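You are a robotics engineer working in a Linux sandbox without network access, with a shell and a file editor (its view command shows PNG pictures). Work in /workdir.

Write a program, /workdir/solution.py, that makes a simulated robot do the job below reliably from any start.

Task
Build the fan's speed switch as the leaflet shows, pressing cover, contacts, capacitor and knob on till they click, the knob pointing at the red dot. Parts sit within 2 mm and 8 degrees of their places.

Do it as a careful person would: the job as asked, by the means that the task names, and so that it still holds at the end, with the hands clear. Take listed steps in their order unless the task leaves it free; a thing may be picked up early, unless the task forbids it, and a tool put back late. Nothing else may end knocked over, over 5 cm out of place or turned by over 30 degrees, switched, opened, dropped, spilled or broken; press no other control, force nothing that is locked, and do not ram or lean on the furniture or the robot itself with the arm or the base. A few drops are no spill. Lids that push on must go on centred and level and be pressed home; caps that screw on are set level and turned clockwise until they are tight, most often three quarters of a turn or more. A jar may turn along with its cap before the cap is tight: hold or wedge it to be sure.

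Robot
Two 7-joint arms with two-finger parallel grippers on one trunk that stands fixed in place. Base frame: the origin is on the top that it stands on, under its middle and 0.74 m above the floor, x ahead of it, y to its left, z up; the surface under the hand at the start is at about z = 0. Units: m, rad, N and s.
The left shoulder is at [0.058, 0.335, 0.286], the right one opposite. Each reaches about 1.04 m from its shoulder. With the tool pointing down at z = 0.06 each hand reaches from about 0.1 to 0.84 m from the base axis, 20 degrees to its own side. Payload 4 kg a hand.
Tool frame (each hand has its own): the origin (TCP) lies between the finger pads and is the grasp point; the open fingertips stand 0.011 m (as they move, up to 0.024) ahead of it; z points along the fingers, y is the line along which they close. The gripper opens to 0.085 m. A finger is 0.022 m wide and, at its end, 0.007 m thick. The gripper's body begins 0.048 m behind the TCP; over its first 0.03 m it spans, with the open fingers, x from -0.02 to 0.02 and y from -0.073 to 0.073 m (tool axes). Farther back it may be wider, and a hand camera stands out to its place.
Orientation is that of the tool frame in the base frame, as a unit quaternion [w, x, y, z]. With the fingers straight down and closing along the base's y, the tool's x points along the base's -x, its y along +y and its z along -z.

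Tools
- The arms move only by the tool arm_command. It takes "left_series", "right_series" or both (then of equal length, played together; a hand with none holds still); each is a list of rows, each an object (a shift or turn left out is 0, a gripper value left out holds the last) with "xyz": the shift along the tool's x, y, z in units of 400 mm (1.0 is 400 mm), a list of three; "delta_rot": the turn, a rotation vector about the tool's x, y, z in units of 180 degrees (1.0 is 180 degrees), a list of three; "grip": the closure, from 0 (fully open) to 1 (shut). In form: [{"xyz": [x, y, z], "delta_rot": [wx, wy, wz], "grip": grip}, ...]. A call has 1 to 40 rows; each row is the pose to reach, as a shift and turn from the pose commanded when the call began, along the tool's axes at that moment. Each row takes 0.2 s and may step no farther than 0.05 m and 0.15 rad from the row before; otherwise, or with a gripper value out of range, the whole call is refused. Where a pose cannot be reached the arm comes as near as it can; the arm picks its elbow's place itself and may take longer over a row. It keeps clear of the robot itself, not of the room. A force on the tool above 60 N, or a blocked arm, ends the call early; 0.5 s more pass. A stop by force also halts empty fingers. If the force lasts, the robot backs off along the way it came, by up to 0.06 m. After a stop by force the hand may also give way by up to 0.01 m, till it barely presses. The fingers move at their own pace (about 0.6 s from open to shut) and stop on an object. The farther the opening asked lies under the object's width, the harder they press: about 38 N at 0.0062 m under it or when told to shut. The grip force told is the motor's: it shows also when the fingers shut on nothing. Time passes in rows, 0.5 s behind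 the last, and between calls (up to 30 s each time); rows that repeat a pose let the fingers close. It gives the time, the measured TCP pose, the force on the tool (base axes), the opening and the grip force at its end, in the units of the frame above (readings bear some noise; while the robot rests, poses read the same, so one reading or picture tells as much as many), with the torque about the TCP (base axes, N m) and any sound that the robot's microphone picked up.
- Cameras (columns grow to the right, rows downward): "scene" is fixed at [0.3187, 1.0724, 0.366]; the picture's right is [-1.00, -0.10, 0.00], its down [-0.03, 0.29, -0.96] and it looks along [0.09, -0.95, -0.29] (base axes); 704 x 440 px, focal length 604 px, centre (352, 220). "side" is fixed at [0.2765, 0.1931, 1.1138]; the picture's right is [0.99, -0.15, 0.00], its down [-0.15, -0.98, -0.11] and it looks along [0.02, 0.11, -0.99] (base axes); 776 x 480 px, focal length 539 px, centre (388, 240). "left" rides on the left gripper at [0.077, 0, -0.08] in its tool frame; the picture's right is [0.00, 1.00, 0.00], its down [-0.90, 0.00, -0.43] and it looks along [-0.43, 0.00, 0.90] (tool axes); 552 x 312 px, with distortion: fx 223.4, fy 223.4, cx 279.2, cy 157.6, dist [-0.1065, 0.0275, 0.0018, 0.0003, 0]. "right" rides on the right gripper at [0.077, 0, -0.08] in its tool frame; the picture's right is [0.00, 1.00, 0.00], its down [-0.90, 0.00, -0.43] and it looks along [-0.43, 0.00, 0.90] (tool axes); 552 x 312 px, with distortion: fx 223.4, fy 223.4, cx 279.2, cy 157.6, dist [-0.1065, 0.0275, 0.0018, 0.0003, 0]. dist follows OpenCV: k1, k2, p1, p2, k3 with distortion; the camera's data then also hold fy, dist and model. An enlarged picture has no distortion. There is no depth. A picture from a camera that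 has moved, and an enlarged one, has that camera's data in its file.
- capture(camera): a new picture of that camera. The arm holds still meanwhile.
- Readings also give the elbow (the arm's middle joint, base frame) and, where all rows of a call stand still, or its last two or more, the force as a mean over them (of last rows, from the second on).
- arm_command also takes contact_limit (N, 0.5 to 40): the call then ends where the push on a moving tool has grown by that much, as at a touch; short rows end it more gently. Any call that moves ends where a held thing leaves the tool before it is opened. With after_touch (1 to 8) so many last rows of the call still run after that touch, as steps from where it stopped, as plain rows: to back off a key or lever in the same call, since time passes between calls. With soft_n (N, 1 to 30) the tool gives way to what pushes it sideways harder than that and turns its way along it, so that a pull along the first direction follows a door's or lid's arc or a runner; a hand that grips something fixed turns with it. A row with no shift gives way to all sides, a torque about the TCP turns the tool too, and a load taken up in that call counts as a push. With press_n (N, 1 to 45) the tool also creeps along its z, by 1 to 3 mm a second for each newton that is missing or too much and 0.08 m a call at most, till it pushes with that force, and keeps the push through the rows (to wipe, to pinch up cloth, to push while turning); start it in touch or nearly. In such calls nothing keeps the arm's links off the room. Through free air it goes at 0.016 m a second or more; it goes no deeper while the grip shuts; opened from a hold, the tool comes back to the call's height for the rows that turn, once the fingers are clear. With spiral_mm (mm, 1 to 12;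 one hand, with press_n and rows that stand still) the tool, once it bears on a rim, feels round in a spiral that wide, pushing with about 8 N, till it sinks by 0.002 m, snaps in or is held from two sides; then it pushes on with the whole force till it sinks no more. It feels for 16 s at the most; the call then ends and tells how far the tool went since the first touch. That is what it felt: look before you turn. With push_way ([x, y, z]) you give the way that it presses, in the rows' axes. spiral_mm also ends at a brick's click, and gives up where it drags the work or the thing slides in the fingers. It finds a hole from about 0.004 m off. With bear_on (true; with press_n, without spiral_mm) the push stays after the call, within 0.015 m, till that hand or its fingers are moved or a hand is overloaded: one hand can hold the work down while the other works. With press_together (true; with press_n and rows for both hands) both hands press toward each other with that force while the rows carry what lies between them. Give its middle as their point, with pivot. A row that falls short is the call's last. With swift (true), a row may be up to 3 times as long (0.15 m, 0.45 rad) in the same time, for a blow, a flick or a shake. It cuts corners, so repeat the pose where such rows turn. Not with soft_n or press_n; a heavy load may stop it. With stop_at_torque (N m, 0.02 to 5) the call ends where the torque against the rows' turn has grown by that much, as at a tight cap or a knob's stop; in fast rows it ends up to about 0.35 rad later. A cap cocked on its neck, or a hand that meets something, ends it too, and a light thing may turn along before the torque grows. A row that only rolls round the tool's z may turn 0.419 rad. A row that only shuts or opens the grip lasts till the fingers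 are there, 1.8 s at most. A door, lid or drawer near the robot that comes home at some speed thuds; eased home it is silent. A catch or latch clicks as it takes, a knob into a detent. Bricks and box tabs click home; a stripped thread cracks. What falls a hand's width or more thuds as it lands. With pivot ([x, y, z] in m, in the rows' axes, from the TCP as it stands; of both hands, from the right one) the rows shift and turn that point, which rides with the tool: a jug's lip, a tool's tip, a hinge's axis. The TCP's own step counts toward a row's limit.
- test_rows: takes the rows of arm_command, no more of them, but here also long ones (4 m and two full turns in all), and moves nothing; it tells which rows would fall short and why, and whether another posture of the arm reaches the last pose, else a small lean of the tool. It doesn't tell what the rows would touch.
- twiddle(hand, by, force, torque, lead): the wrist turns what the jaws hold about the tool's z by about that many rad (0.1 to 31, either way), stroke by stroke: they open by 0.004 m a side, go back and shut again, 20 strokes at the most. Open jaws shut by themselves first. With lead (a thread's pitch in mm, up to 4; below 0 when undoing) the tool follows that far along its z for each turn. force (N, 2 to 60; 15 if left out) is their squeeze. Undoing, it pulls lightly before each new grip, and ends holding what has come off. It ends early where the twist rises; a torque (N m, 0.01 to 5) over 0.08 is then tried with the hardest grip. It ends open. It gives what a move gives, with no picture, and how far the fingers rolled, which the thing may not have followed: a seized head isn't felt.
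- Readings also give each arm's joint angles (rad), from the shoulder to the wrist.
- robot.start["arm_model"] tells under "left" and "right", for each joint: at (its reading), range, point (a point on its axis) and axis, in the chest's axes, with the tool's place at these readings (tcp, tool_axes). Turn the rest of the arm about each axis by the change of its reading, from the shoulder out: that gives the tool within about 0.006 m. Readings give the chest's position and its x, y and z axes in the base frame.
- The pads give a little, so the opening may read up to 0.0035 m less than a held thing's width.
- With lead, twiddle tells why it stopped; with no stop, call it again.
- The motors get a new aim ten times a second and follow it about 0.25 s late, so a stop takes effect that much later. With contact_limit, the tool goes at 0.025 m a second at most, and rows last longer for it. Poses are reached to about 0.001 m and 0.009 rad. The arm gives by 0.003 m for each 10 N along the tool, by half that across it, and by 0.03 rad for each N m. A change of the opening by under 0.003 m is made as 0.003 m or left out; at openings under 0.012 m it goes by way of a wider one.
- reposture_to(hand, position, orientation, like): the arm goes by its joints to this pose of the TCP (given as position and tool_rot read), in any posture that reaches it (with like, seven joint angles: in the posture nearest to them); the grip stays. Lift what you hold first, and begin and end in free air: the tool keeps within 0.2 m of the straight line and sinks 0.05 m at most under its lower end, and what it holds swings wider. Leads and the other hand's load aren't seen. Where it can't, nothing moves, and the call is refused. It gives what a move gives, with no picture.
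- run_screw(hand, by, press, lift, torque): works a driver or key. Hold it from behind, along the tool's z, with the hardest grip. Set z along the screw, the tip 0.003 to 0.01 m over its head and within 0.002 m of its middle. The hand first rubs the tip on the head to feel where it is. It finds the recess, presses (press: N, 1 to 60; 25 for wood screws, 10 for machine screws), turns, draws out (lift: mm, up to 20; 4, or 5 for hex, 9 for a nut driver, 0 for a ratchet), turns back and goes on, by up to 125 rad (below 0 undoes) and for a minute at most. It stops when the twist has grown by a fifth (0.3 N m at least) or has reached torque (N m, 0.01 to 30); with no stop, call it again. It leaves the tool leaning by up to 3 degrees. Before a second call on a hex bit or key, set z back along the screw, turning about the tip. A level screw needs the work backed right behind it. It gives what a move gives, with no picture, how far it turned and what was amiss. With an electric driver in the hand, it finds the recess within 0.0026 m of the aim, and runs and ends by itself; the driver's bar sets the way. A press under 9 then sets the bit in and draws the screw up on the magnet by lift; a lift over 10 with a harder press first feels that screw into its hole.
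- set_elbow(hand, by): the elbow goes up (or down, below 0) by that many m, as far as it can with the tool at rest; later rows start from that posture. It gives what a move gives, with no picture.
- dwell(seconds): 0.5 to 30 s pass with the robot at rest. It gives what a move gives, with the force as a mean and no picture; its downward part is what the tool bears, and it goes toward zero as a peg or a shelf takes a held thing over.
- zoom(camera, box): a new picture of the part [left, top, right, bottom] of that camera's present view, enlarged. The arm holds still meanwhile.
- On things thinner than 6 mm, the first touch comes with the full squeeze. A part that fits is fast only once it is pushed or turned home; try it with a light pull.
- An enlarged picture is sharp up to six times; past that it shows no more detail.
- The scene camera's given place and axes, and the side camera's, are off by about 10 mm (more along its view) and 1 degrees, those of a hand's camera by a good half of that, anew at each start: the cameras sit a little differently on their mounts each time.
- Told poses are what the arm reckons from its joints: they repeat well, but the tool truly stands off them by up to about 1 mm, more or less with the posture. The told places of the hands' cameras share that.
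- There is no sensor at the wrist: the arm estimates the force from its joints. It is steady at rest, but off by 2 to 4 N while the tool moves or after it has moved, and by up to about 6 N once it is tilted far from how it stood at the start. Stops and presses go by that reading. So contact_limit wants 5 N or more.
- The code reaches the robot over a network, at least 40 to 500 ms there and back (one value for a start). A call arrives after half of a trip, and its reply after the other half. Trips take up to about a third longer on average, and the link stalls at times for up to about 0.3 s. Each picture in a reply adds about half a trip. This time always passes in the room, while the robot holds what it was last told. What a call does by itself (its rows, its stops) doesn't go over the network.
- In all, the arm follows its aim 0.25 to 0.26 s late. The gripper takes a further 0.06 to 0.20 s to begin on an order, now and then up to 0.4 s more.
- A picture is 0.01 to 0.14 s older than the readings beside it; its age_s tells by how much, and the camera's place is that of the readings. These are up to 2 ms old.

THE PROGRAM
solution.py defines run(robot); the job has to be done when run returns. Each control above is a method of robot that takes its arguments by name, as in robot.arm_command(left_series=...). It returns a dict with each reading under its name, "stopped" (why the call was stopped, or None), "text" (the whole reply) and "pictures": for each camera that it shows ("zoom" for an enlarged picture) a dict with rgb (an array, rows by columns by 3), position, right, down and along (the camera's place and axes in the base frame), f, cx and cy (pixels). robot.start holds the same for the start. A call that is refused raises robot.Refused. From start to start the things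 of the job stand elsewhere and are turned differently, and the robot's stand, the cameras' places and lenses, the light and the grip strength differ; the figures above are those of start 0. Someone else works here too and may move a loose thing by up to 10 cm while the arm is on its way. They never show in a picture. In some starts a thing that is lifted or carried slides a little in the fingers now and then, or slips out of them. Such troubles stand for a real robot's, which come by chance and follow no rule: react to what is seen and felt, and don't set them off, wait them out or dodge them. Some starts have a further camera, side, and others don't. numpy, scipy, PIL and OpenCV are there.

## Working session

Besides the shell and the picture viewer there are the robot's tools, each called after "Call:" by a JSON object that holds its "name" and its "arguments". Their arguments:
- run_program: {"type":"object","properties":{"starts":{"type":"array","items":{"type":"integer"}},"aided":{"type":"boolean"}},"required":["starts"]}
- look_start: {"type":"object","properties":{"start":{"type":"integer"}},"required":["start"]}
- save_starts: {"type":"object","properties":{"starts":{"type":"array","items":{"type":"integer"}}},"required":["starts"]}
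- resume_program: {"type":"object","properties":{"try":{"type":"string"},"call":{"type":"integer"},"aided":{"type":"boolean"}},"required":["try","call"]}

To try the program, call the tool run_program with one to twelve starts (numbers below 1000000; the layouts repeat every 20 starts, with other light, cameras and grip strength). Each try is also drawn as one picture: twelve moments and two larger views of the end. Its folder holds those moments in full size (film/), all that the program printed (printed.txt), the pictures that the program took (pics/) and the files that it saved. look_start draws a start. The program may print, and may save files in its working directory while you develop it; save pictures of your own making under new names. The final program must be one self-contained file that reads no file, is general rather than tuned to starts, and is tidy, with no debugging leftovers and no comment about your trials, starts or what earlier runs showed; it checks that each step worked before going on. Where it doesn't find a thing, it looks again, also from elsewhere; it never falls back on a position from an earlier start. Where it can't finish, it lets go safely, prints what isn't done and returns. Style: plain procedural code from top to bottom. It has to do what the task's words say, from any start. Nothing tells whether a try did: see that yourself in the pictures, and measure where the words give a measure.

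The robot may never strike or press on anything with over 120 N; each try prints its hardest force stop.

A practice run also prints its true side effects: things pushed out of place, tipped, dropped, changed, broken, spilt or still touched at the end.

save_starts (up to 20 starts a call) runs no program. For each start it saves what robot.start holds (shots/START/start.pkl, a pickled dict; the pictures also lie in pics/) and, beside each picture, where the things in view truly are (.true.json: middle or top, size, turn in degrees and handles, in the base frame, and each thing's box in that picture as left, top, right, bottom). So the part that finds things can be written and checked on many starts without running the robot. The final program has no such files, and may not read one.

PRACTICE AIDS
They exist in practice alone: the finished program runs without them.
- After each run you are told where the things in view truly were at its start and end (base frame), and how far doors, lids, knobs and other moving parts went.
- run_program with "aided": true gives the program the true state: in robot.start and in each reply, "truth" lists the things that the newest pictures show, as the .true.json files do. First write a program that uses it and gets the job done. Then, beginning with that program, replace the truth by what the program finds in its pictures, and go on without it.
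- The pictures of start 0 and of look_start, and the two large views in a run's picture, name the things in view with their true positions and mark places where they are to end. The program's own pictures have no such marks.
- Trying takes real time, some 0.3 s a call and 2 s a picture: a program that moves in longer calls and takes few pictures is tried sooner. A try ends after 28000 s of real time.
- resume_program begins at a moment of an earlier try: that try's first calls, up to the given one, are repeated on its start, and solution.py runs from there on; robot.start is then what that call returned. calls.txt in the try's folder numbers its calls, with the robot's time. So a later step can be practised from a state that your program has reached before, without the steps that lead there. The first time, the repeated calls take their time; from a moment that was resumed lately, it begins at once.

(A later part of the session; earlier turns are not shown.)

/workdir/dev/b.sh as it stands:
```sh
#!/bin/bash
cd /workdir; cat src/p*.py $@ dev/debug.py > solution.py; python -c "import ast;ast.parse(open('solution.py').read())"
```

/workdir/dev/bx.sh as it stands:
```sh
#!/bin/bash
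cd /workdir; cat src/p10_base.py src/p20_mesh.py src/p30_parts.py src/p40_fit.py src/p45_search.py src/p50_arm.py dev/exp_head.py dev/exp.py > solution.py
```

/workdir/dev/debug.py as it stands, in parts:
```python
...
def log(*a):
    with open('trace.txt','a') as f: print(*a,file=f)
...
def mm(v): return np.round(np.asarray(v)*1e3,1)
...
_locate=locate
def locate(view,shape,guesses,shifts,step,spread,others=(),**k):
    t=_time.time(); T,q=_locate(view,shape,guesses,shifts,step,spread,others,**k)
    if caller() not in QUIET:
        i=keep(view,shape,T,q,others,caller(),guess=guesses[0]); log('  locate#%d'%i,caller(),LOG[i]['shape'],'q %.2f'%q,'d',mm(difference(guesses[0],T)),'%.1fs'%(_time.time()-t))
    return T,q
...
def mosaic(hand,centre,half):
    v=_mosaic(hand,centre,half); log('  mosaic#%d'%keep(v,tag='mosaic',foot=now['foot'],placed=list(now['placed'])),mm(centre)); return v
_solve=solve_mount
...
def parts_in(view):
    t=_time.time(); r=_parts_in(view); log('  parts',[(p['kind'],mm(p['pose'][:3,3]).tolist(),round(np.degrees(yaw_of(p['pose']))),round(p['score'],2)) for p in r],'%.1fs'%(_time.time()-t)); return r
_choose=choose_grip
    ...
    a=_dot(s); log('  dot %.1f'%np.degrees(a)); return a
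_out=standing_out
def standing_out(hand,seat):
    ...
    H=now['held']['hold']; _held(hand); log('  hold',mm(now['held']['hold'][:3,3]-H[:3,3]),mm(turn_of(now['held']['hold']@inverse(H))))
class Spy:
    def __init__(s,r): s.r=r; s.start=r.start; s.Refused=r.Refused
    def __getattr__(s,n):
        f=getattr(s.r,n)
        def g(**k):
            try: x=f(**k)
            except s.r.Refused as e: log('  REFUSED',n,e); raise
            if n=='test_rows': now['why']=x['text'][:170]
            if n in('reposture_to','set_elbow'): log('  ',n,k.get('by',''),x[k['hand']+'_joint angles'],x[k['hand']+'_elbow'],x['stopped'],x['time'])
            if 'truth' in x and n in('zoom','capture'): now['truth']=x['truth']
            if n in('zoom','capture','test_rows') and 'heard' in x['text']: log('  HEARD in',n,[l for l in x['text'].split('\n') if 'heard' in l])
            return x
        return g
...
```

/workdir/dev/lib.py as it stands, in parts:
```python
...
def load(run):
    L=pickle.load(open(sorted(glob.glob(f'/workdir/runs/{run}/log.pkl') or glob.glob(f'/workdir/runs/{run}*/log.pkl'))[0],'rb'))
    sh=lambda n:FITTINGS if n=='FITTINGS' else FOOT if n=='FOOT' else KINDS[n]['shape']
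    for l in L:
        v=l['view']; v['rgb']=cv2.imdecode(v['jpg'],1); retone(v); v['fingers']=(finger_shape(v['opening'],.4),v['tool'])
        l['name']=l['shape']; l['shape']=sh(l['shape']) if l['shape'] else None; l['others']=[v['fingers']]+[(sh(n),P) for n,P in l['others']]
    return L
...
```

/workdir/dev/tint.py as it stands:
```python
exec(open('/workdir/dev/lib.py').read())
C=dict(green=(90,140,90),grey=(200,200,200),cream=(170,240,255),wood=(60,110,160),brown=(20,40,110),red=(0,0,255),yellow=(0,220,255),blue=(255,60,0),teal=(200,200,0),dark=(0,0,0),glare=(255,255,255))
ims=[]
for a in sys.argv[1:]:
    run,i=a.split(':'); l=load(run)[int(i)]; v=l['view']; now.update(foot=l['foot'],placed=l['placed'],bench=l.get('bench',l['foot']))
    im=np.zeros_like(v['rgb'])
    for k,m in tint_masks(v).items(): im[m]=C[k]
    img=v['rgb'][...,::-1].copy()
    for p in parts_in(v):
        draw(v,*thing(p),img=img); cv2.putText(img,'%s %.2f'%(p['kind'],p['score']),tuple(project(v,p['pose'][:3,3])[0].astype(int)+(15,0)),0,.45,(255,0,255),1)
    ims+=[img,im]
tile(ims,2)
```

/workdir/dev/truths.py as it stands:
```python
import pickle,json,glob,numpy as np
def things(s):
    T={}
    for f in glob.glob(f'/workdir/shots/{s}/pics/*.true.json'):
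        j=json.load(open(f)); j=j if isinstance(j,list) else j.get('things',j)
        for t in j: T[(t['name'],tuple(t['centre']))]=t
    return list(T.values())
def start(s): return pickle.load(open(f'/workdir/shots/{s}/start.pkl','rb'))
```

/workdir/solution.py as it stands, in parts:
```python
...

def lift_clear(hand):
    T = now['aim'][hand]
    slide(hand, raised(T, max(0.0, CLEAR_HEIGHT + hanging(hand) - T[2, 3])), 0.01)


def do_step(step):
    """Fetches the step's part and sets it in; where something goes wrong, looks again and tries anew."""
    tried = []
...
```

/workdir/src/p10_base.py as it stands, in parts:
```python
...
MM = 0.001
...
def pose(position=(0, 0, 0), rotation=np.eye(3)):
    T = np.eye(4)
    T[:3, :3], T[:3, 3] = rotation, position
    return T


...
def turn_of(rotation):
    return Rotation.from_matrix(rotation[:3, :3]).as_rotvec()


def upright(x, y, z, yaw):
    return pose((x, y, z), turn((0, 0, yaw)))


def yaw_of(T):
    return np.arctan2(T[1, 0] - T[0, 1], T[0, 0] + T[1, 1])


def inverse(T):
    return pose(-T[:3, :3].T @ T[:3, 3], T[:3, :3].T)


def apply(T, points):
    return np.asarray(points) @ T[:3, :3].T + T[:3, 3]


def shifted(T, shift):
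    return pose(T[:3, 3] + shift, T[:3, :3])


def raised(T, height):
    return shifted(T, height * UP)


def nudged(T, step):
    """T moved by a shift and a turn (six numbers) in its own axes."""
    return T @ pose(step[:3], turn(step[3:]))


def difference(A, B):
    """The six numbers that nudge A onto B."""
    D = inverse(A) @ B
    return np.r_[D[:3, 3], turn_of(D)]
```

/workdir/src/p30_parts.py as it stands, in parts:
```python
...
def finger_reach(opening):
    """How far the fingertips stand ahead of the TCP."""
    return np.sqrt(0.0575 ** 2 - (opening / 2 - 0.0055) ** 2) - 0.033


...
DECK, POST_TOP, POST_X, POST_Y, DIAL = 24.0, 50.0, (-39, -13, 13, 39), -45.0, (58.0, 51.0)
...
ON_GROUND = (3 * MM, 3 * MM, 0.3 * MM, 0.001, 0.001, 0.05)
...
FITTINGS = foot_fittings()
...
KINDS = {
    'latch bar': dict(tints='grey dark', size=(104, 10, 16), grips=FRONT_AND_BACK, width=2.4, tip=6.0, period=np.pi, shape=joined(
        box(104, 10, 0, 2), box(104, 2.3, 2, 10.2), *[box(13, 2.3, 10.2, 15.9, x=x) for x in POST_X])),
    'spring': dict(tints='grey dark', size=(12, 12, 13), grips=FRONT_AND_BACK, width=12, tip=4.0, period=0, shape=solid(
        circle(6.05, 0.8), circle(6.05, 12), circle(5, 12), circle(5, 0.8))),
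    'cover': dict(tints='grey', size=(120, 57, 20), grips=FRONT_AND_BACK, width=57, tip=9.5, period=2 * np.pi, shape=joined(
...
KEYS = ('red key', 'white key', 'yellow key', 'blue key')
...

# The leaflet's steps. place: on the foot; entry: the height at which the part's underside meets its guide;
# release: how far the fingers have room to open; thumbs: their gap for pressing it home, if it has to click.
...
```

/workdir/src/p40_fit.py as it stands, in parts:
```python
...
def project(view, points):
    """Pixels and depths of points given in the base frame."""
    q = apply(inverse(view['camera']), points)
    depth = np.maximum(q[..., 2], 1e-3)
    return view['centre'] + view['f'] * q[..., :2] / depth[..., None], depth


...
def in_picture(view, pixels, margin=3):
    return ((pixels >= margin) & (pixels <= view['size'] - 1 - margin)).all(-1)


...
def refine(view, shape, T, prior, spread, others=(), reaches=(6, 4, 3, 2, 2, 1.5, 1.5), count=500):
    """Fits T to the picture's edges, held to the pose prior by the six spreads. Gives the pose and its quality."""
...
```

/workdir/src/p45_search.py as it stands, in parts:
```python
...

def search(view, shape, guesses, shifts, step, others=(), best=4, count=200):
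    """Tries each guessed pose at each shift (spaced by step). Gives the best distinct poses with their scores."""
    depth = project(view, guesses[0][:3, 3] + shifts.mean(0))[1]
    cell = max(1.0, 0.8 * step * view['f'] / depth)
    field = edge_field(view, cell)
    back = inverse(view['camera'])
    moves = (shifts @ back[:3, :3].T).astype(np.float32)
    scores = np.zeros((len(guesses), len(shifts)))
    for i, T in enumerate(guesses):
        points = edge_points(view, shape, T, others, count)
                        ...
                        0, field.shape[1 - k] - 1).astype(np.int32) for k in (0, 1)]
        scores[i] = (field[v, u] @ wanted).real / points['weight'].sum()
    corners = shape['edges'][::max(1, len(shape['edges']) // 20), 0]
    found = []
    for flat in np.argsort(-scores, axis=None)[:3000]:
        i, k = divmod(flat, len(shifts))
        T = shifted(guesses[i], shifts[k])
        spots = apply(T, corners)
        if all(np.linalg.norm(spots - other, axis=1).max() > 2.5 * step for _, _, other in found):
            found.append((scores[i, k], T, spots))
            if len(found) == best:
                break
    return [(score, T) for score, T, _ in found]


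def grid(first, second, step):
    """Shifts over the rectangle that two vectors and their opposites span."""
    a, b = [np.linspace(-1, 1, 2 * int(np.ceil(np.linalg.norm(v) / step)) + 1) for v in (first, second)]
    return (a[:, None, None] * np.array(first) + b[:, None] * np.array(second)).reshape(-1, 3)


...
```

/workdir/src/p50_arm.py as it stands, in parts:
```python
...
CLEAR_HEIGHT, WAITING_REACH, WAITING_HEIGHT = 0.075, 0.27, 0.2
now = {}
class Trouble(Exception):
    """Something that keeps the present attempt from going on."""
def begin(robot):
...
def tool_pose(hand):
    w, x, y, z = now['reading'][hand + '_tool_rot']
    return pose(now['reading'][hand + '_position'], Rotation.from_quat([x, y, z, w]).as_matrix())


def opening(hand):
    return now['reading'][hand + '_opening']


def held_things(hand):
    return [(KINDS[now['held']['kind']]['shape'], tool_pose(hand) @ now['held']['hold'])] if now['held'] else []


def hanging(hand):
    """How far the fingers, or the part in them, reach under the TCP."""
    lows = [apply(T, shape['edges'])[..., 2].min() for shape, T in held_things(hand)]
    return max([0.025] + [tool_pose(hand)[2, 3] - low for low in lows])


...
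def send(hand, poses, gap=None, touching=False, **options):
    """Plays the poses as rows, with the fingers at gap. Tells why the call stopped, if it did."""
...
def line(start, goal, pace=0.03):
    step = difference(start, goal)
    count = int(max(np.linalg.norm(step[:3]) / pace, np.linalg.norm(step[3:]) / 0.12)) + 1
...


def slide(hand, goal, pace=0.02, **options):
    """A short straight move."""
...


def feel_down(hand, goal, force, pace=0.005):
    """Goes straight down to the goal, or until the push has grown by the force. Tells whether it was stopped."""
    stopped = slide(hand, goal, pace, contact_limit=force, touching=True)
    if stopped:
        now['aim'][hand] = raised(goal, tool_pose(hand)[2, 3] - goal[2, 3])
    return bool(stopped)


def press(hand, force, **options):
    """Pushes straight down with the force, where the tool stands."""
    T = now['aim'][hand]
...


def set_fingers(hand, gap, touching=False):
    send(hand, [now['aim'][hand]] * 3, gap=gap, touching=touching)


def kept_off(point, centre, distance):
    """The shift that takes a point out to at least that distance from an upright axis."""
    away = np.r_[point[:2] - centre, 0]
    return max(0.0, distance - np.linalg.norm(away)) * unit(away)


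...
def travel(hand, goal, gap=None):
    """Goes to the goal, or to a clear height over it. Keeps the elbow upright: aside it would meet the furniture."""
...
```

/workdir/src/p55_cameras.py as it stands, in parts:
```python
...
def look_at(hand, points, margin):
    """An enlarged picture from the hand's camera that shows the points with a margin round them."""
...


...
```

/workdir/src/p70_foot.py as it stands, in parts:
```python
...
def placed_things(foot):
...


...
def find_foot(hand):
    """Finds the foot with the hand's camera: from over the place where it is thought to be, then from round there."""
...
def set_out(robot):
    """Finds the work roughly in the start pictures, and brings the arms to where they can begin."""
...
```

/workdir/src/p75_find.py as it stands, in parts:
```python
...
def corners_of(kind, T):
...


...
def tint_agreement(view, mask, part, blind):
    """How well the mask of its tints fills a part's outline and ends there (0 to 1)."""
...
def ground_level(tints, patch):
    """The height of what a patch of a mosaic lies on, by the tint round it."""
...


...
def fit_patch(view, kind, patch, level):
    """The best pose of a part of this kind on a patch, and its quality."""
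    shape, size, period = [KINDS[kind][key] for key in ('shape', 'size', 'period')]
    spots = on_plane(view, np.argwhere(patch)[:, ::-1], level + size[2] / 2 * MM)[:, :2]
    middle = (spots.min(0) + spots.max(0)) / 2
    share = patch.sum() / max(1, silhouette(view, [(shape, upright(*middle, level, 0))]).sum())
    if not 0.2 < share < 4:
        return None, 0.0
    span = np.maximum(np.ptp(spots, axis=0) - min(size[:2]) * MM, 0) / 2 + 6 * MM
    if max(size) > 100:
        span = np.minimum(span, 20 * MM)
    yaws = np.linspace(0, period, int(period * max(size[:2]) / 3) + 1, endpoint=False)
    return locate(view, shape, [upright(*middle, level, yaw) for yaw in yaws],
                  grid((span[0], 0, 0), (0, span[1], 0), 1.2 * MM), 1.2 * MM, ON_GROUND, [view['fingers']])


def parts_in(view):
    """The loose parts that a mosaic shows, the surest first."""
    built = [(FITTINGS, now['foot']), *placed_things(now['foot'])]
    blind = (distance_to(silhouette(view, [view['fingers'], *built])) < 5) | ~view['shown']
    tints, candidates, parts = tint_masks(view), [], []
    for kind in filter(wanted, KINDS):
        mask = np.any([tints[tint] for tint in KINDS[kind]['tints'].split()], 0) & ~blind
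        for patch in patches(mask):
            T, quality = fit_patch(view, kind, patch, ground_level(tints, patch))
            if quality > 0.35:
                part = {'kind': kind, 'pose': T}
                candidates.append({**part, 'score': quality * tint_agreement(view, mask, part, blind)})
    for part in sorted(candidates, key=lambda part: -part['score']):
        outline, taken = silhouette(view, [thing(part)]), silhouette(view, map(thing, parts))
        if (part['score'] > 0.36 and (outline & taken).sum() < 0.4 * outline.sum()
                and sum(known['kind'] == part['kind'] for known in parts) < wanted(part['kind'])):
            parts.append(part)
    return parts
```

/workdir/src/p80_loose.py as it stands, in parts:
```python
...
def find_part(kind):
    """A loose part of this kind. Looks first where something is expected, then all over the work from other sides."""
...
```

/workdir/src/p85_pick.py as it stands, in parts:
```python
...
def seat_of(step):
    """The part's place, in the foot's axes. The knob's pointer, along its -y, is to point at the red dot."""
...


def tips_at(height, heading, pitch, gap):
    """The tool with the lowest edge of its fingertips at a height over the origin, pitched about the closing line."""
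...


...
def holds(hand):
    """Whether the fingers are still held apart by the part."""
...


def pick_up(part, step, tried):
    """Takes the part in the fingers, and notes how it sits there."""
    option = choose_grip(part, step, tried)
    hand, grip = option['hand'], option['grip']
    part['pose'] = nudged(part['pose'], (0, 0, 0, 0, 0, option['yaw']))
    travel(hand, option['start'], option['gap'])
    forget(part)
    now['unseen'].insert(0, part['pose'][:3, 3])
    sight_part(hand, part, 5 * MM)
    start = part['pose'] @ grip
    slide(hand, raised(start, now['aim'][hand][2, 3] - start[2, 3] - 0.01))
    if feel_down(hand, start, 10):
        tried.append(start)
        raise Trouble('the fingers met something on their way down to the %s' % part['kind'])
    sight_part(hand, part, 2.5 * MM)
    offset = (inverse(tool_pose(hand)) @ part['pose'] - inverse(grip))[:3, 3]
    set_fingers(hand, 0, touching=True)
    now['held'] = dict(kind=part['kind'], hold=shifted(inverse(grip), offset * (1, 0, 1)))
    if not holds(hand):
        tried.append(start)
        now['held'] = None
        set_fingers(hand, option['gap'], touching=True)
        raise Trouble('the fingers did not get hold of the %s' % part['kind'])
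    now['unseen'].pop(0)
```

View /workdir/dev/m.png

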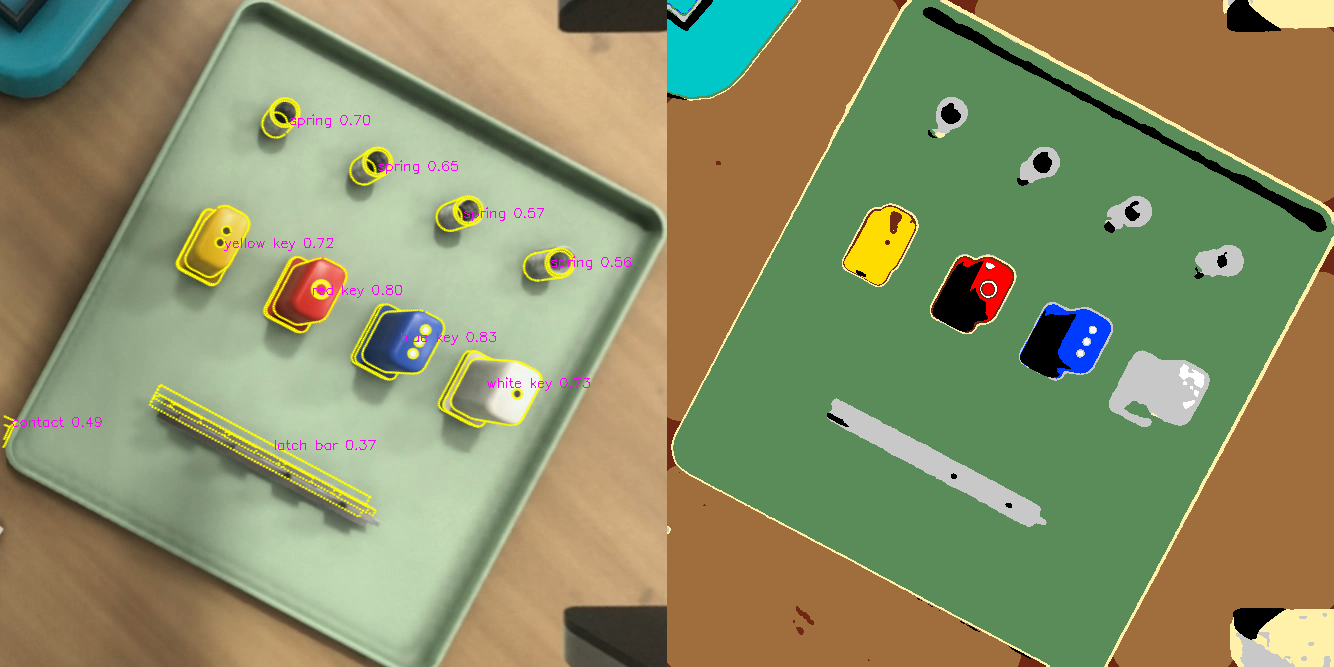

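```bash
cd /workdir; python - <<'E'
def sub(p,*pairs):
    s=open(p).read()
    for a,b in pairs:
        assert a in s,(p,a)
        s=s.replace(a,b)
    open(p,'w').write(s)
s=open('src/p45_search.py').read()
s=s[:s.index('def locate(')]+'''def fits_of(view, shape, guesses, shifts, step, spread, others=(), best=4):
    """The few poses that fit the picture best among the guesses and shifts, each with its quality."""
    first = np.clip(1.3 * step * view['f'] / project(view, guesses[0][:3, 3])[1], 3, 12)
    return [refine(view, shape, T, T, spread, others, np.geomspace(first, 1.5, 6))
            for T in search(view, shape, guesses, shifts, step, others, best)]


def locate(view, shape, guesses, shifts, step, spread, others=()):
    return max(fits_of(view, shape, guesses, shifts, step, spread, others), key=lambda fit: fit[1])
'''
s=s.replace("others=(), best=4, count=200):\n    \"\"\"Tries each guessed pose at each shift (spaced by step). Gives the best distinct poses with their scores.","others, best, count=200):\n    \"\"\"Tries each guessed pose at each shift (spaced by step). Gives the best distinct poses.")
s=s.replace("for _, _, other in found):\n            found.append((scores[i, k], T, spots))","for _, other in found):\n            found.append((T, spots))").replace("return [(score, T) for score, T, _ in found]","return [T for T, _ in found]")
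open('src/p45_search.py','w').write(s)
sub('src/p75_find.py',
('"""The best pose of a part of this kind on a patch, and its quality."""','"""Poses of a part of this kind on a patch, with their qualities."""'),
('        return None, 0.0\n','        return []\n'),
('''    return locate(view, shape, [upright(*middle, level, yaw) for yaw in yaws],
                  grid((span[0], 0, 0), (0, span[1], 0), 1.2 * MM), 1.2 * MM, ON_GROUND, [view['fingers']])''',
'''    return fits_of(view, shape, [upright(*middle, level, yaw) for yaw in yaws], grid((span[0], 0, 0), (0, span[1], 0), 1.2 * MM),
                   1.2 * MM, ON_GROUND, [view['fingers']], 12 if max(size) > 100 else 4)'''),
('''            T, quality = fit_patch(view, kind, patch, ground_level(tints, patch))
            if quality > 0.35:
                part = {'kind': kind, 'pose': T}
                candidates.append({**part, 'score': quality * tint_agreement(view, mask, part, blind)})''',
'''            for T, quality in fit_patch(view, kind, patch, ground_level(tints, patch)):
                if quality > 0.35 and in_picture(view, project(view, corners_of(kind, T))[0], 0).all():
                    part = {'kind': kind, 'pose': T}
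                    candidates.append({**part, 'score': quality * tint_agreement(view, mask, part, blind)})'''))
sub('src/p50_arm.py',
('''def feel_down(hand, goal, force, pace=0.005):
    """Goes straight down to the goal, or until the push has grown by the force. Tells whether it was stopped."""
    stopped = slide(hand, goal, pace, contact_limit=force, touching=True)
''','''def feel_down(hand, goal, force, pace=0.005):
    """Goes over the goal and straight down to it, or until the push has grown by the force. Tells whether it was stopped."""
    over = raised(goal, now['aim'][hand][2, 3] - goal[2, 3])
    poses = line(now['aim'][hand], over, 0.005) + [over] + line(over, goal, max(pace, (over - goal)[2, 3] / 25)) + [goal]
    stopped = send(hand, poses, contact_limit=force, touching=True)
'''),
("send(hand, [now['aim'][hand]] * 3, gap=gap, touching=touching)","send(hand, [now['aim'][hand]] * 2, gap=gap, touching=touching)"),
('def kept_off(','''def lift_clear(hand):
    T = now['aim'][hand]
    if T[2, 3] < CLEAR_HEIGHT + hanging(hand) - 2 * MM:
        slide(hand, raised(T, CLEAR_HEIGHT + hanging(hand) - T[2, 3]), 0.01)


def kept_off('''))
s=open('src/p30_parts.py').read()
s=s[:s.index("# The leaflet's steps")]+'''# The leaflet's steps. place: on the foot; entry: the height over it at which the part meets its guide, and guided: at
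# which it can be let go; release: how far the fingers have room to open; thumbs: their gap for pressing it home.
STEPS = [dict(kind='latch bar', place=(0, -21, DECK), entry=4, guided=2.2, release=6),
         *[dict(kind='spring', place=(x, POST_Y, DECK), entry=26, guided=18, release=4) for x in POST_X],
         *[dict(kind=name, place=(x, POST_Y, DECK + 13), entry=13, guided=5, release=6) for name, x in zip(KEYS, POST_X)],
         dict(kind='cover', place=(0, -37, DECK), entry=38, guided=5, release=6, thumbs=47),
         *[dict(kind='contact', place=(x, 11, DECK), entry=7, guided=4.3, release=3.2, thumbs=0) for x in POST_X[1:]],
         dict(kind='capacitor', place=(-56, 49, DECK), entry=8, guided=5.8, release=6, thumbs=0),
         dict(kind='knob', place=(*DIAL, DECK), entry=13, guided=6, release=6, thumbs=0)]
'''
open('src/p30_parts.py','w').write(s)
sub('src/p85_pick.py',
("    slide(hand, raised(start, now['aim'][hand][2, 3] - start[2, 3] - 0.01))\n",""),
("hold=shifted(inverse(grip), offset * (1, 0, 1)))","hold=shifted(inverse(grip), offset * (1, 0, 1)), source=start)"))
s=open('src/p85_pick.py').read()
s+='''

def let_go(hand, by):
    now['held'] = None
    set_fingers(hand, opening(hand) + by, touching=True)
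    lift_clear(hand)


def put_back(hand):
    """Sets the held part down where it was taken from."""
    source = now['held']['source']
    travel(hand, source)
    feel_down(hand, source, 8)
    now['unseen'].insert(0, source[:3, 3])
    let_go(hand, 8 * MM)
'''
open('src/p85_pick.py','w').write(s)
E
cat > src/p90_fit.py <<'E'


# ---------------------------------------------------------------- setting a part in

def sight_held(hand):
    """Measures how the part sits in the fingers. Its depth is kept from the grip, unless it has clearly slid."""
    held, kind = now['held'], now['held']['kind']
    shape, axes = KINDS[kind]['shape'], abs(held['hold'][:3, :3].T)
    view = look_at(hand, corners_of(kind, tool_pose(hand) @ held['hold']), 6 * MM)
    tool, fingers = view['tool'], [view['fingers']]
    T, quality = locate(view, shape, [tool @ held['hold']], grid(0.5 * MM * tool[:3, 0], 0.5 * MM * tool[:3, 1], 0.5 * MM), 0.5 * MM,
                        np.r_[axes @ (0.5 * MM, 0.5 * MM, 0.05 * MM), axes @ (0.02, 0.003, 0.02)], fingers)
    pad = pose((0, 0, finger_reach(opening(hand)) - 5 * MM))
    guesses = [tool @ nudged(pad, (0, 0, 0, 0, pitch, 0)) @ inverse(pad) @ held['hold'] for pitch in np.arange(-10, 11) * 0.04]
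    slid, better = locate(view, shape, guesses, grid(5 * MM * tool[:3, 0], 8 * MM * tool[:3, 2], 0.7 * MM), 0.7 * MM,
                          np.r_[axes @ (1 * MM, 0.5 * MM, 1 * MM), axes @ (0.02, 0.03, 0.02)], fingers)
    (before, depth), (after, _) = [project(view, corners_of(kind, P)) for P in (tool @ held['hold'], slid)]
    if (np.linalg.norm(after - before, axis=1) * depth / view['f']).mean() > 1.3 * MM and better > quality + 0.06:
        T, quality = slid, better
    if quality < 0.4:
        raise Trouble('the %s is not to be made out in the fingers' % kind)
    held['hold'] = inverse(tool) @ T


def sight_foot(hand, step, span):
    """Measures the foot round the step's place. Tells whether it still stands about where it did."""
    margin = (25 + 0.6 * max(KINDS[step['kind']]['size'])) * MM
    view = look_at(hand, apply(now['foot'], np.array([step['place'], (0, 0, DECK)]) * MM), margin)
    T, quality = locate(view, FITTINGS, [now['foot']], grid((span, 0, 0), (0, span, 0), 0.6 * MM), 0.6 * MM,
                        (2 * MM, 2 * MM, 1 * MM, 0.002, 0.002, 0.01),
                        [view['fingers'], *held_things(hand), *placed_things(now['foot'])])
    if quality > 0.5:
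        now['foot'] = upright(*T[:3, 3], yaw_of(T))
    return quality > 0.5


def tool_for(step, height):
    """The tool's pose that brings the held part to a height (mm) over its place."""
    return raised(now['foot'] @ seat_of(step), height * MM) @ inverse(now['held']['hold'])


def is_guided(hand, step):
    return now['snapped'] or tool_pose(hand)[2, 3] < tool_for(step, step['guided'])[2, 3]


def hover(hand, step):
    """Carries the held part to just over its guide, and measures both there."""
    for _ in range(3):
        travel(hand, tool_for(step, step['entry'] + 12))
        if sight_foot(hand, step, 4 * MM):
            if feel_down(hand, tool_for(step, step['entry'] + 5), 10):
                lift_clear(hand)
                sight_held(hand)
                continue
            sight_held(hand)
            if sight_foot(hand, step, 2 * MM):
                return
        find_foot(hand)
    raise Trouble('the %s could not be brought over its place' % step['kind'])


def set_in(hand, step):
    """Lowers the held part onto its place, feeling for it if it catches on the rim, and lets go."""
    hover(hand, step)
    feel_down(hand, tool_for(step, 0.3), 10, 2.5 * MM)
    if not is_guided(hand, step):
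        press(hand, 12, spiral_mm=2.5)
    if not is_guided(hand, step):
        raise Trouble('the %s does not go in' % step['kind'])
    let_go(hand, step['release'] * MM)


def sits_right(hand, step, height):
    """Whether the picture shows the part in its place, at most a height (mm) over it."""
    seat, kind = now['foot'] @ seat_of(step), step['kind']
    view = look_at(hand, corners_of(kind, seat), 8 * MM)
    others = [view['fingers'], (FITTINGS, now['foot']), *placed_things(now['foot'])]
    guesses = [raised(seat, z * MM) for z in np.arange(0, height + 0.1, 0.7)]
    T, quality = locate(view, KINDS[kind]['shape'], guesses, np.zeros((1, 3)), 0.5 * MM,
                        (0.1 * MM, 0.1 * MM, 1 * MM, 0.02, 0.02, 0.05), others)
    error = abs(difference(seat, T))
    return quality > 0.45 and error[:2].max() < 1.5 * MM and error[2] < (height + 1.5) * MM and error[3:].max() < 0.12


def press_home(hand, step):
    """Presses on the part's top with the fingertips, harder and harder, till it snaps in."""
    top = raised(now['foot'] @ seat_of(step), KINDS[step['kind']]['size'][2] * MM)
    gap, axes = step['thumbs'] * MM, top[:3, :3].T @ now['aim'][hand][:3, :3]
    pitch = np.round(np.arcsin(axes[2, 0]), 1)
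    T = top @ tips_at(0, np.arctan2(-axes[0, 1], axes[1, 1]), pitch, gap)
    T = shifted(T, 7 * MM * np.sign(T[2, 0].round(2)) * T[:3, 0] * (1, 1, 0))
    set_fingers(hand, gap)
    feel_down(hand, raised(T, -3 * MM), 7, 3.5 * MM)
    for force in (16, 26, 36, 45):
        if not now['snapped']:
            press(hand, force)
    if not now['snapped']:
        send(hand, [raised(now['aim'][hand], -2 * MM)] * 4, touching=True)
    lift_clear(hand)
    if not now['snapped']:
        raise Trouble('the %s does not snap in' % step['kind'])
E
cat > src/p95_run.py <<'E'


# ---------------------------------------------------------------- the job

def clear_hand():
    """Lifts the working hand, and puts back what it still holds. What it has lost is looked for under it."""
    hand = now['hand']
    for action in (lift_clear, put_back):
        if now['held'] and not holds(hand):
            now['held'] = None
            now['unseen'].insert(0, tool_pose(hand)[:3, 3])
        if now['held'] or action is lift_clear:
            action(hand)


def do_step(step):
    """Fetches the step's part and sets it in; where something goes wrong, looks again and tries anew."""
    tried = []
    now['snapped'] = False
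    for _ in range(5):
        try:
            clear_hand()
            pick_up(find_part(step['kind']), step, tried)
            set_in(now['hand'], step)
            break
        except Trouble as trouble:
            print('%s; trying again' % trouble)
    else:
        raise Trouble('the %s could not be set in' % step['kind'])
    hand = now['hand']
    if not sits_right(hand, step, step['guided'] if 'thumbs' in step else 0):
        print('the %s does not sit right' % step['kind'])
    if 'thumbs' in step and not now['snapped']:
        press_home(hand, step)
    now['placed'].append((step['kind'], seat_of(step)))


def run(robot):
    begin(robot)
    try:
        set_out(robot)
        for step in STEPS:
            do_step(step)
        print('done')
    except Trouble as trouble:
        print('not done: %s' % trouble)
E
python - <<'E'
exec(open('/workdir/dev/lib.py').read())
T=tips_at(0,0.3,0.2,0.0); print(T, T[2,0], np.arcsin(T[2,0]), np.arctan2(-T[0,1],T[1,1]))
T2=shifted(T, 7 * MM * np.sign(T[2, 0].round(2)) * T[:3, 0] * (1, 1, 0))
print(apply(T2,[(x*MM,0,finger_reach(0)) for x in (-7,7)])*1e3)
p='/workdir/dev/debug.py'; s=open(p).read()
a=s.index('_out=standing_out'); b=s.index('class Spy:')
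s=s[:a]+'''_out=is_guided
def is_guided(hand,step):
    h=_out(hand,step); log('  out',mm(difference(now['foot']@seat_of(step),tool_pose(hand)@now['held']['hold'])),h,now['snapped']); return h
def true_of(kind,near):
    c=[t for t in now.get('truth') or [] if kind.split()[0] in t['name']]
    return min(c,key=lambda t:np.linalg.norm(t['centre']-near)) if c else None
_held=sight_held
def sight_held(hand):
    H=now['held']['hold']; kind=now['held']['kind']
    try: _held(hand)
    finally:
        c=apply(tool_pose(hand)@H,(0,0,KINDS[kind]['size'][2]/2*MM)); t=true_of(kind,c)
        log('  hold',mm(now['held']['hold'][:3,3]-H[:3,3]),mm(turn_of(now['held']['hold']@inverse(H))),*(('TRUE',mm(tool_pose(hand)[:3,:3].T@(t['centre']-c)),t['tilt']) if t else ()))
_sits=sits_right
def sits_right(hand,step,h):
    r=_sits(hand,step,h); S=now['foot']@seat_of(step); t=true_of(step['kind'],S[:3,3]); log('  sits',r,*(('TRUE',mm(S[:3,:3].T@(t['centre']-S[:3,3])),t['foot_top_z'],t['tilt']) if t else ())); return r
'''+s[b:]
s=s.replace("round(p['score'],2)) for p in r],'%.1fs'%(_time.time()-t)); return r","round(float(p['score']),2)) for p in r],'%.1fs'%(_time.time()-t))\n    log('  odd truth',[(t['name'],t['centre'],t['foot_top_z'],t['yaw'],t['tilt']) for t in now.get('truth') or [] if t['tilt']>3 and 'leaf' not in t['name']]); return r")
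s=s.replace("foot=now['foot'],placed","foot=now['foot'],bench=now['bench'],placed")
open(p,'w').write(s)
E
python dev/t_find.py 2>&1 | tail -32 | cut -c1-200; python dev/tint.py 017:5
```

```text
[[-0.936 -0.296 -0.19   0.005]
 [-0.29   0.955 -0.059  0.001]
 [ 0.199  0.    -0.98   0.025]
 [ 0.     0.     0.     1.   ]] 0.19866933079506122 0.19999999999999998 0.30000000000000004
[[  0.     -0.     -0.   ]
 [-13.108  -4.055   2.781]]
start34 5 9 / 9  2s yel 0.79 whi 0.78 spr 0.75 lat 0.63 | false [('lat', np.float64(0.57)), ('lat', np.float64(0.54)), ('lat', np.float64(0.34)), ('lat', np.float64(0.56)), ('spr', np.float64(0.34)), 
start34 6 7 / 6 MISS 4s kno 0.68 con 0.65 cap 0.57 WRONG-lat 0.42 WRONG-lat 0.42 | false [('lat', np.float64(0.41)), ('lat', np.float64(0.4)), ('lat', np.float64(0.42)), ('lat', np.float64(0.41)), ('l
start34 12 9 / 9  2s whi 0.69 spr 0.67 spr 0.67 spr 0.61 | false [('lat', np.float64(0.57)), ('lat', np.float64(0.57)), ('spr', np.float64(0.32)), ('spr', np.float64(0.31))]
start34 13 6 / 6  2s con 0.75 con 0.73 cap 0.72 kno 0.57 | false [('spr', np.float64(0.47)), ('spr', np.float64(0.31)), ('spr', np.float64(0.4)), ('spr', np.float64(0.47)), ('spr', np.float64(0.39)), 
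start42 5 9 / 9  6s yel 0.77 spr 0.73 spr 0.70 lat 0.69 | false [('lat', np.float64(0.66)), ('lat', np.float64(0.3)), ('lat', np.float64(0.52)), ('blu', np.float64(0.33))]
start42 6 6 / 6  4s con 0.82 con 0.79 kno 0.79 cap 0.78 | false [('spr', np.float64(0.41)), ('spr', np.float64(0.48)), ('spr', np.float64(0.42)), ('spr', np.float64(0.35)), ('spr', np.float64(0.4)), (
start49 5 9 / 9  5s spr 0.57 lat 0.57 spr 0.56 spr 0.54 | false [('lat', np.float64(0.5)), ('yel', np.float64(0.37)), ('blu', np.float64(0.33))]
start49 6 6 / 6  2s con 0.70 con 0.69 cap 0.59 kno 0.56 | false [('spr', np.float64(0.31)), ('spr', np.float64(0.47)), ('spr', np.float64(0.32)), ('spr', np.float64(0.36)), ('spr', np.float64(0.33)), 
start59 5 9 / 9  3s whi 0.74 spr 0.70 lat 0.67 spr 0.66 | false [('lat', np.float64(0.56)), ('lat', np.float64(0.56)), ('lat', np.float64(0.53)), ('spr', np.float64(0.44))]
start59 6 6 / 6  3s con 0.80 con 0.78 kno 0.67 cap 0.56 | false [('lat', np.float64(0.34)), ('lat', np.float64(0.32)), ('lat', np.float64(0.32)), ('lat', np.float64(0.32)), ('lat', np.float64(0.33)), 
start59 12 9 / 9  3s whi 0.67 spr 0.64 spr 0.54 spr 0.49 | false [('lat', np.float64(0.58)), ('lat', np.float64(0.56)), ('lat', np.float64(0.56)), ('lat', np.float64(0.31)), ('spr', np.float64(0.31)),
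start59 13 6 / 6  3s con 0.74 con 0.72 kno 0.63 cap 0.61 | false [('spr', np.float64(0.36)), ('spr', np.float64(0.42)), ('spr', np.float64(0.42)), ('spr', np.float64(0.4)), ('spr', np.float64(0.38)), 
start63 5 9 / 9  7s spr 0.68 lat 0.66 spr 0.63 spr 0.58 | false [('lat', np.float64(0.54)), ('lat', np.float64(0.56)), ('spr', np.float64(0.46)), ('spr', np.float64(0.39)), ('yel', np.float64(0.37)), 
start63 6 6 / 6  5s con 0.77 con 0.73 kno 0.73 cap 0.64 | false [('spr', np.float64(0.38)), ('spr', np.float64(0.49)), ('spr', np.float64(0.47)), ('spr', np.float64(0.35)), ('spr', np.float64(0.34)), 
start78 5 9 / 9  3s yel 0.68 whi 0.66 spr 0.66 lat 0.60 | false [('lat', np.float64(0.41)), ('lat', np.float64(0.39)), ('lat', np.float64(0.36)), ('spr', np.float64(0.34)), ('spr', np.float64(0.43))]
start78 6 6 / 6  4s con 0.73 con 0.70 kno 0.62 cap 0.53 | false [('spr', np.float64(0.32)), ('spr', np.float64(0.32)), ('spr', np.float64(0.39)), ('spr', np.float64(0.41)), ('spr', np.float64(0.32)), 
start88 5 9 / 9  5s spr 0.62 spr 0.54 spr 0.50 lat 0.48 | false [('lat', np.float64(0.37)), ('spr', np.float64(0.35)), ('spr', np.float64(0.34))]
start88 6 6 / 6  4s con 0.64 con 0.62 con 0.60 cap 0.55 | false [('spr', np.float64(0.38)), ('spr', np.float64(0.34)), ('spr', np.float64(0.37)), ('cov', np.float64(0.51))]
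start19 5 9 / 9  4s yel 0.74 spr 0.64 spr 0.61 lat 0.57 | false [('lat', np.float64(0.53)), ('lat', np.float64(0.5)), ('lat', np.float64(0.49)), ('spr', np.float64(0.41)), ('spr', np.float64(0.45)), (
start19 6 6 / 6  2s con 0.80 con 0.77 cap 0.75 kno 0.59 | false [('spr', np.float64(0.42)), ('spr', np.float64(0.5)), ('spr', np.float64(0.39)), ('spr', np.float64(0.35)), ('spr', np.float64(0.49)), (
start19 12 9 / 9  3s spr 0.73 spr 0.73 spr 0.73 lat 0.71 | false [('lat', np.float64(0.33)), ('lat', np.float64(0.35)), ('lat', np.float64(0.36)), ('lat', np.float64(0.64)), ('lat', np.float64(0.36)),
start19 13 6 / 6  3s con 0.84 con 0.82 kno 0.69 cap 0.66 | false [('lat', np.float64(0.32)), ('lat', np.float64(0.32)), ('lat', np.float64(0.31)), ('lat', np.float64(0.31)), ('lat', np.float64(0.32)),
start21 5 9 / 9  3s yel 0.69 spr 0.64 spr 0.57 lat 0.52 | false [('lat', np.float64(0.48)), ('spr', np.float64(0.33)), ('whi', np.float64(0.4))]
start21 6 6 / 6  3s con 0.68 con 0.63 kno 0.56 con 0.48 | false [('spr', np.float64(0.33)), ('spr', np.float64(0.35)), ('spr', np.float64(0.34)), ('spr', np.float64(0.31)), ('spr', np.float64(0.41)), 
start21 12 9 / 9  3s whi 0.66 lat 0.61 spr 0.59 spr 0.53 | false [('lat', np.float64(0.41)), ('spr', np.float64(0.38)), ('spr', np.float64(0.32)), ('spr', np.float64(0.32))]
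start21 13 6 / 6  3s con 0.74 con 0.69 con 0.68 kno 0.63 | false [('spr', np.float64(0.3)), ('spr', np.float64(0.34)), ('cap', np.float64(0.59))]
start342 5 9 / 9  6s spr 0.65 lat 0.65 spr 0.63 spr 0.59 | false [('lat', np.float64(0.45)), ('lat', np.float64(0.59)), ('lat', np.float64(0.57)), ('lat', np.float64(0.3)), ('spr', np.float64(0.39)), 
start342 6 6 / 6  4s kno 0.75 con 0.74 con 0.71 cap 0.63 | false [('spr', np.float64(0.39)), ('spr', np.float64(0.44)), ('spr', np.float64(0.42)), ('spr', np.float64(0.32)), ('spr', np.float64(0.37)),
start78 5 9 / 9  3s spr 0.69 yel 0.64 spr 0.64 lat 0.55 | false [('lat', np.float64(0.42)), ('lat', np.float64(0.47)), ('lat', np.float64(0.46)), ('lat', np.float64(0.44)), ('lat', np.float64(0.42)), 
start78 6 6 / 6  5s con 0.73 con 0.70 kno 0.63 cap 0.55 | false [('spr', np.float64(0.34)), ('spr', np.float64(0.43)), ('spr', np.float64(0.44)), ('spr', np.float64(0.34)), ('spr', np.float64(0.38)), 
```

```bash
cd /workdir; python - <<'E'
exec(open('/workdir/dev/lib.py').read())
l=load('017')[5]; now.update(foot=l['foot'],placed=[])
print([(p['kind'],np.round(p['pose'][:2,3]*1e3,1),round(p['score'],2)) for p in parts_in(l['view'])][-3:])
E
dev/b.sh
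```

```text
[('spring', array([514.4, 424.9]), np.float64(0.58)), ('spring', array([536.4, 463.4]), np.float64(0.56)), ('latch bar', array([619.4, 336.2]), np.float64(0.54))]
```

Call:
{"name": "run_program", "arguments": {"starts": [39], "aided": true}}

```text
start 39: the program ran to its end; ended at 213 s after 197 calls; force stops 0; side effects: none; picture: runs/018_start39/film.png
truly, at the start (base frame, m): weighted fan foot middle [0.188, 0.124, 0.025], turned -99.0 degrees; key spring middle [0.185, 0.429, 0.011], turned -90.0 degrees; red switch key middle [0.247, 0.341, 0.017], turned -90.0 degrees; key spring middle [0.185, 0.385, 0.011], turned -90.0 degrees; white switch key middle [0.247, 0.429, 0.017], turned -90.0 degrees; key spring middle [0.185, 0.341, 0.011], turned -90.0 degrees; yellow switch key middle [0.247, 0.297, 0.017], turned -90.0 degrees; key spring middle [0.185, 0.297, 0.011], turned -90.0 degrees; blue switch key middle [0.247, 0.385, 0.017], turned -90.0 degrees; latch bar middle [0.319, 0.363, 0.012], turned -90.0 degrees; contact block middle [0.167, -0.068, 0.016], turned -88.0 degrees; contact block middle [0.169, -0.124, 0.016], turned -88.0 degrees; contact block middle [0.171, -0.18, 0.016], turned -88.0 degrees; switch cover middle [0.301, -0.119, 0.014], turned -88.0 degrees; capacitor middle [0.223, -0.078, 0.019], turned -88.0 degrees; timer knob middle [0.226, -0.166, 0.013], turned -88.0 degrees
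truly, at the end (base frame, m): weighted fan foot middle [0.188, 0.124, 0.025], turned -99.0 degrees; key spring middle [0.185, 0.429, 0.011], turned -90.0 degrees; red switch key middle [0.247, 0.341, 0.017], turned -90.0 degrees; key spring middle [0.185, 0.385, 0.011], turned -90.0 degrees; white switch key middle [0.247, 0.429, 0.017], turned -90.0 degrees; key spring middle [0.185, 0.341, 0.011], turned -90.0 degrees; yellow switch key middle [0.247, 0.297, 0.017], turned -90.0 degrees; key spring middle [0.185, 0.297, 0.011], turned -90.0 degrees; blue switch key middle [0.247, 0.385, 0.017], turned -90.0 degrees; latch bar middle [0.168, 0.127, 0.032], turned -99.0 degrees; contact block middle [0.167, -0.068, 0.016], turned -88.0 degrees; contact block middle [0.169, -0.124, 0.016], turned -88.0 degrees; contact block middle [0.171, -0.18, 0.016], turned -88.0 degrees; switch cover middle [0.301, -0.119, 0.014], turned -88.0 degrees; capacitor middle [0.223, -0.078, 0.019], turned -88.0 degrees; timer knob middle [0.226, -0.166, 0.013], turned -88.0 degrees
no arm can take the spring to its place; trying again
no arm can take the spring to its place; trying again
no arm can take the spring to its place; trying again
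no arm can take the spring to its place; trying again
no arm can take the spring to its place; trying again
not done: the spring could not be set in
```

Call:
{"name": "run_program", "arguments": {"starts": [22], "aided": true}}

```text
start 22: the program ran to its end; ended at 442 s after 329 calls; force stops 0; side effects: none; picture: runs/019_start22/film.png
truly, at the start (base frame, m): weighted fan foot middle [0.382, 0.209, 0.025], turned -143.0 degrees; key spring middle [0.573, 0.455, 0.011], turned -136.0 degrees; red switch key middle [0.554, 0.349, 0.017], turned -136.0 degrees; key spring middle [0.542, 0.425, 0.011], turned -136.0 degrees; white switch key middle [0.617, 0.411, 0.017], turned -136.0 degrees; key spring middle [0.51, 0.394, 0.011], turned -136.0 degrees; yellow switch key middle [0.522, 0.319, 0.017], turned -136.0 degrees; key spring middle [0.479, 0.363, 0.011], turned -136.0 degrees; blue switch key middle [0.585, 0.38, 0.017], turned -136.0 degrees; latch bar middle [0.62, 0.313, 0.012], turned -136.0 degrees; contact block middle [0.217, 0.114, 0.016], turned -137.0 degrees; contact block middle [0.177, 0.076, 0.016], turned -137.0 degrees; contact block middle [0.136, 0.037, 0.016], turned -137.0 degrees; switch cover middle [0.267, -0.02, 0.014], turned -137.0 degrees; capacitor middle [0.247, 0.065, 0.019], turned -137.0 degrees; timer knob middle [0.183, 0.005, 0.013], turned -137.0 degrees
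truly, at the end (base frame, m): weighted fan foot middle [0.382, 0.209, 0.025], turned -143.0 degrees; key spring middle [0.324, 0.221, 0.031], turned -101.0 degrees; red switch key middle [0.387, 0.267, 0.05], turned -143.0 degrees; key spring middle [0.345, 0.236, 0.031], turned -98.0 degrees; white switch key middle [0.366, 0.252, 0.05], turned -143.0 degrees; yellow switch key middle [0.345, 0.236, 0.05], turned -143.0 degrees; blue switch key middle [0.325, 0.221, 0.05], turned -143.0 degrees; latch bar middle [0.371, 0.225, 0.032], turned -143.0 degrees; contact block middle [0.4, 0.207, 0.036], turned -142.0 degrees; contact block middle [0.358, 0.176, 0.036], turned -143.0 degrees; contact block middle [0.379, 0.191, 0.036], turned -143.0 degrees; switch cover middle [0.361, 0.238, 0.034], turned -143.0 degrees; capacitor middle [0.457, 0.203, 0.038], turned -143.0 degrees; timer knob middle [0.367, 0.132, 0.034], turned -143.0 degrees; contact tray middle [0.226, 0.023, 0.006], turned -137.0 degrees; switch leaflet middle [0.599, 0.022, 0.133], turned -135.0 degrees
done
```

```bash
cd /workdir; for r in runs/01[89]*; do echo $r; tail -1 $r/trace.txt; stat -c '%w %y' $r/trace.txt; done
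```

```text
runs/018_start39
real 312 s
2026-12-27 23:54:15.839267887 +0000 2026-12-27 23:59:24.955650179 +0000
runs/019_start22
real 761 s
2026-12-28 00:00:17.659283148 +0000 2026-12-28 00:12:57.267315187 +0000
```

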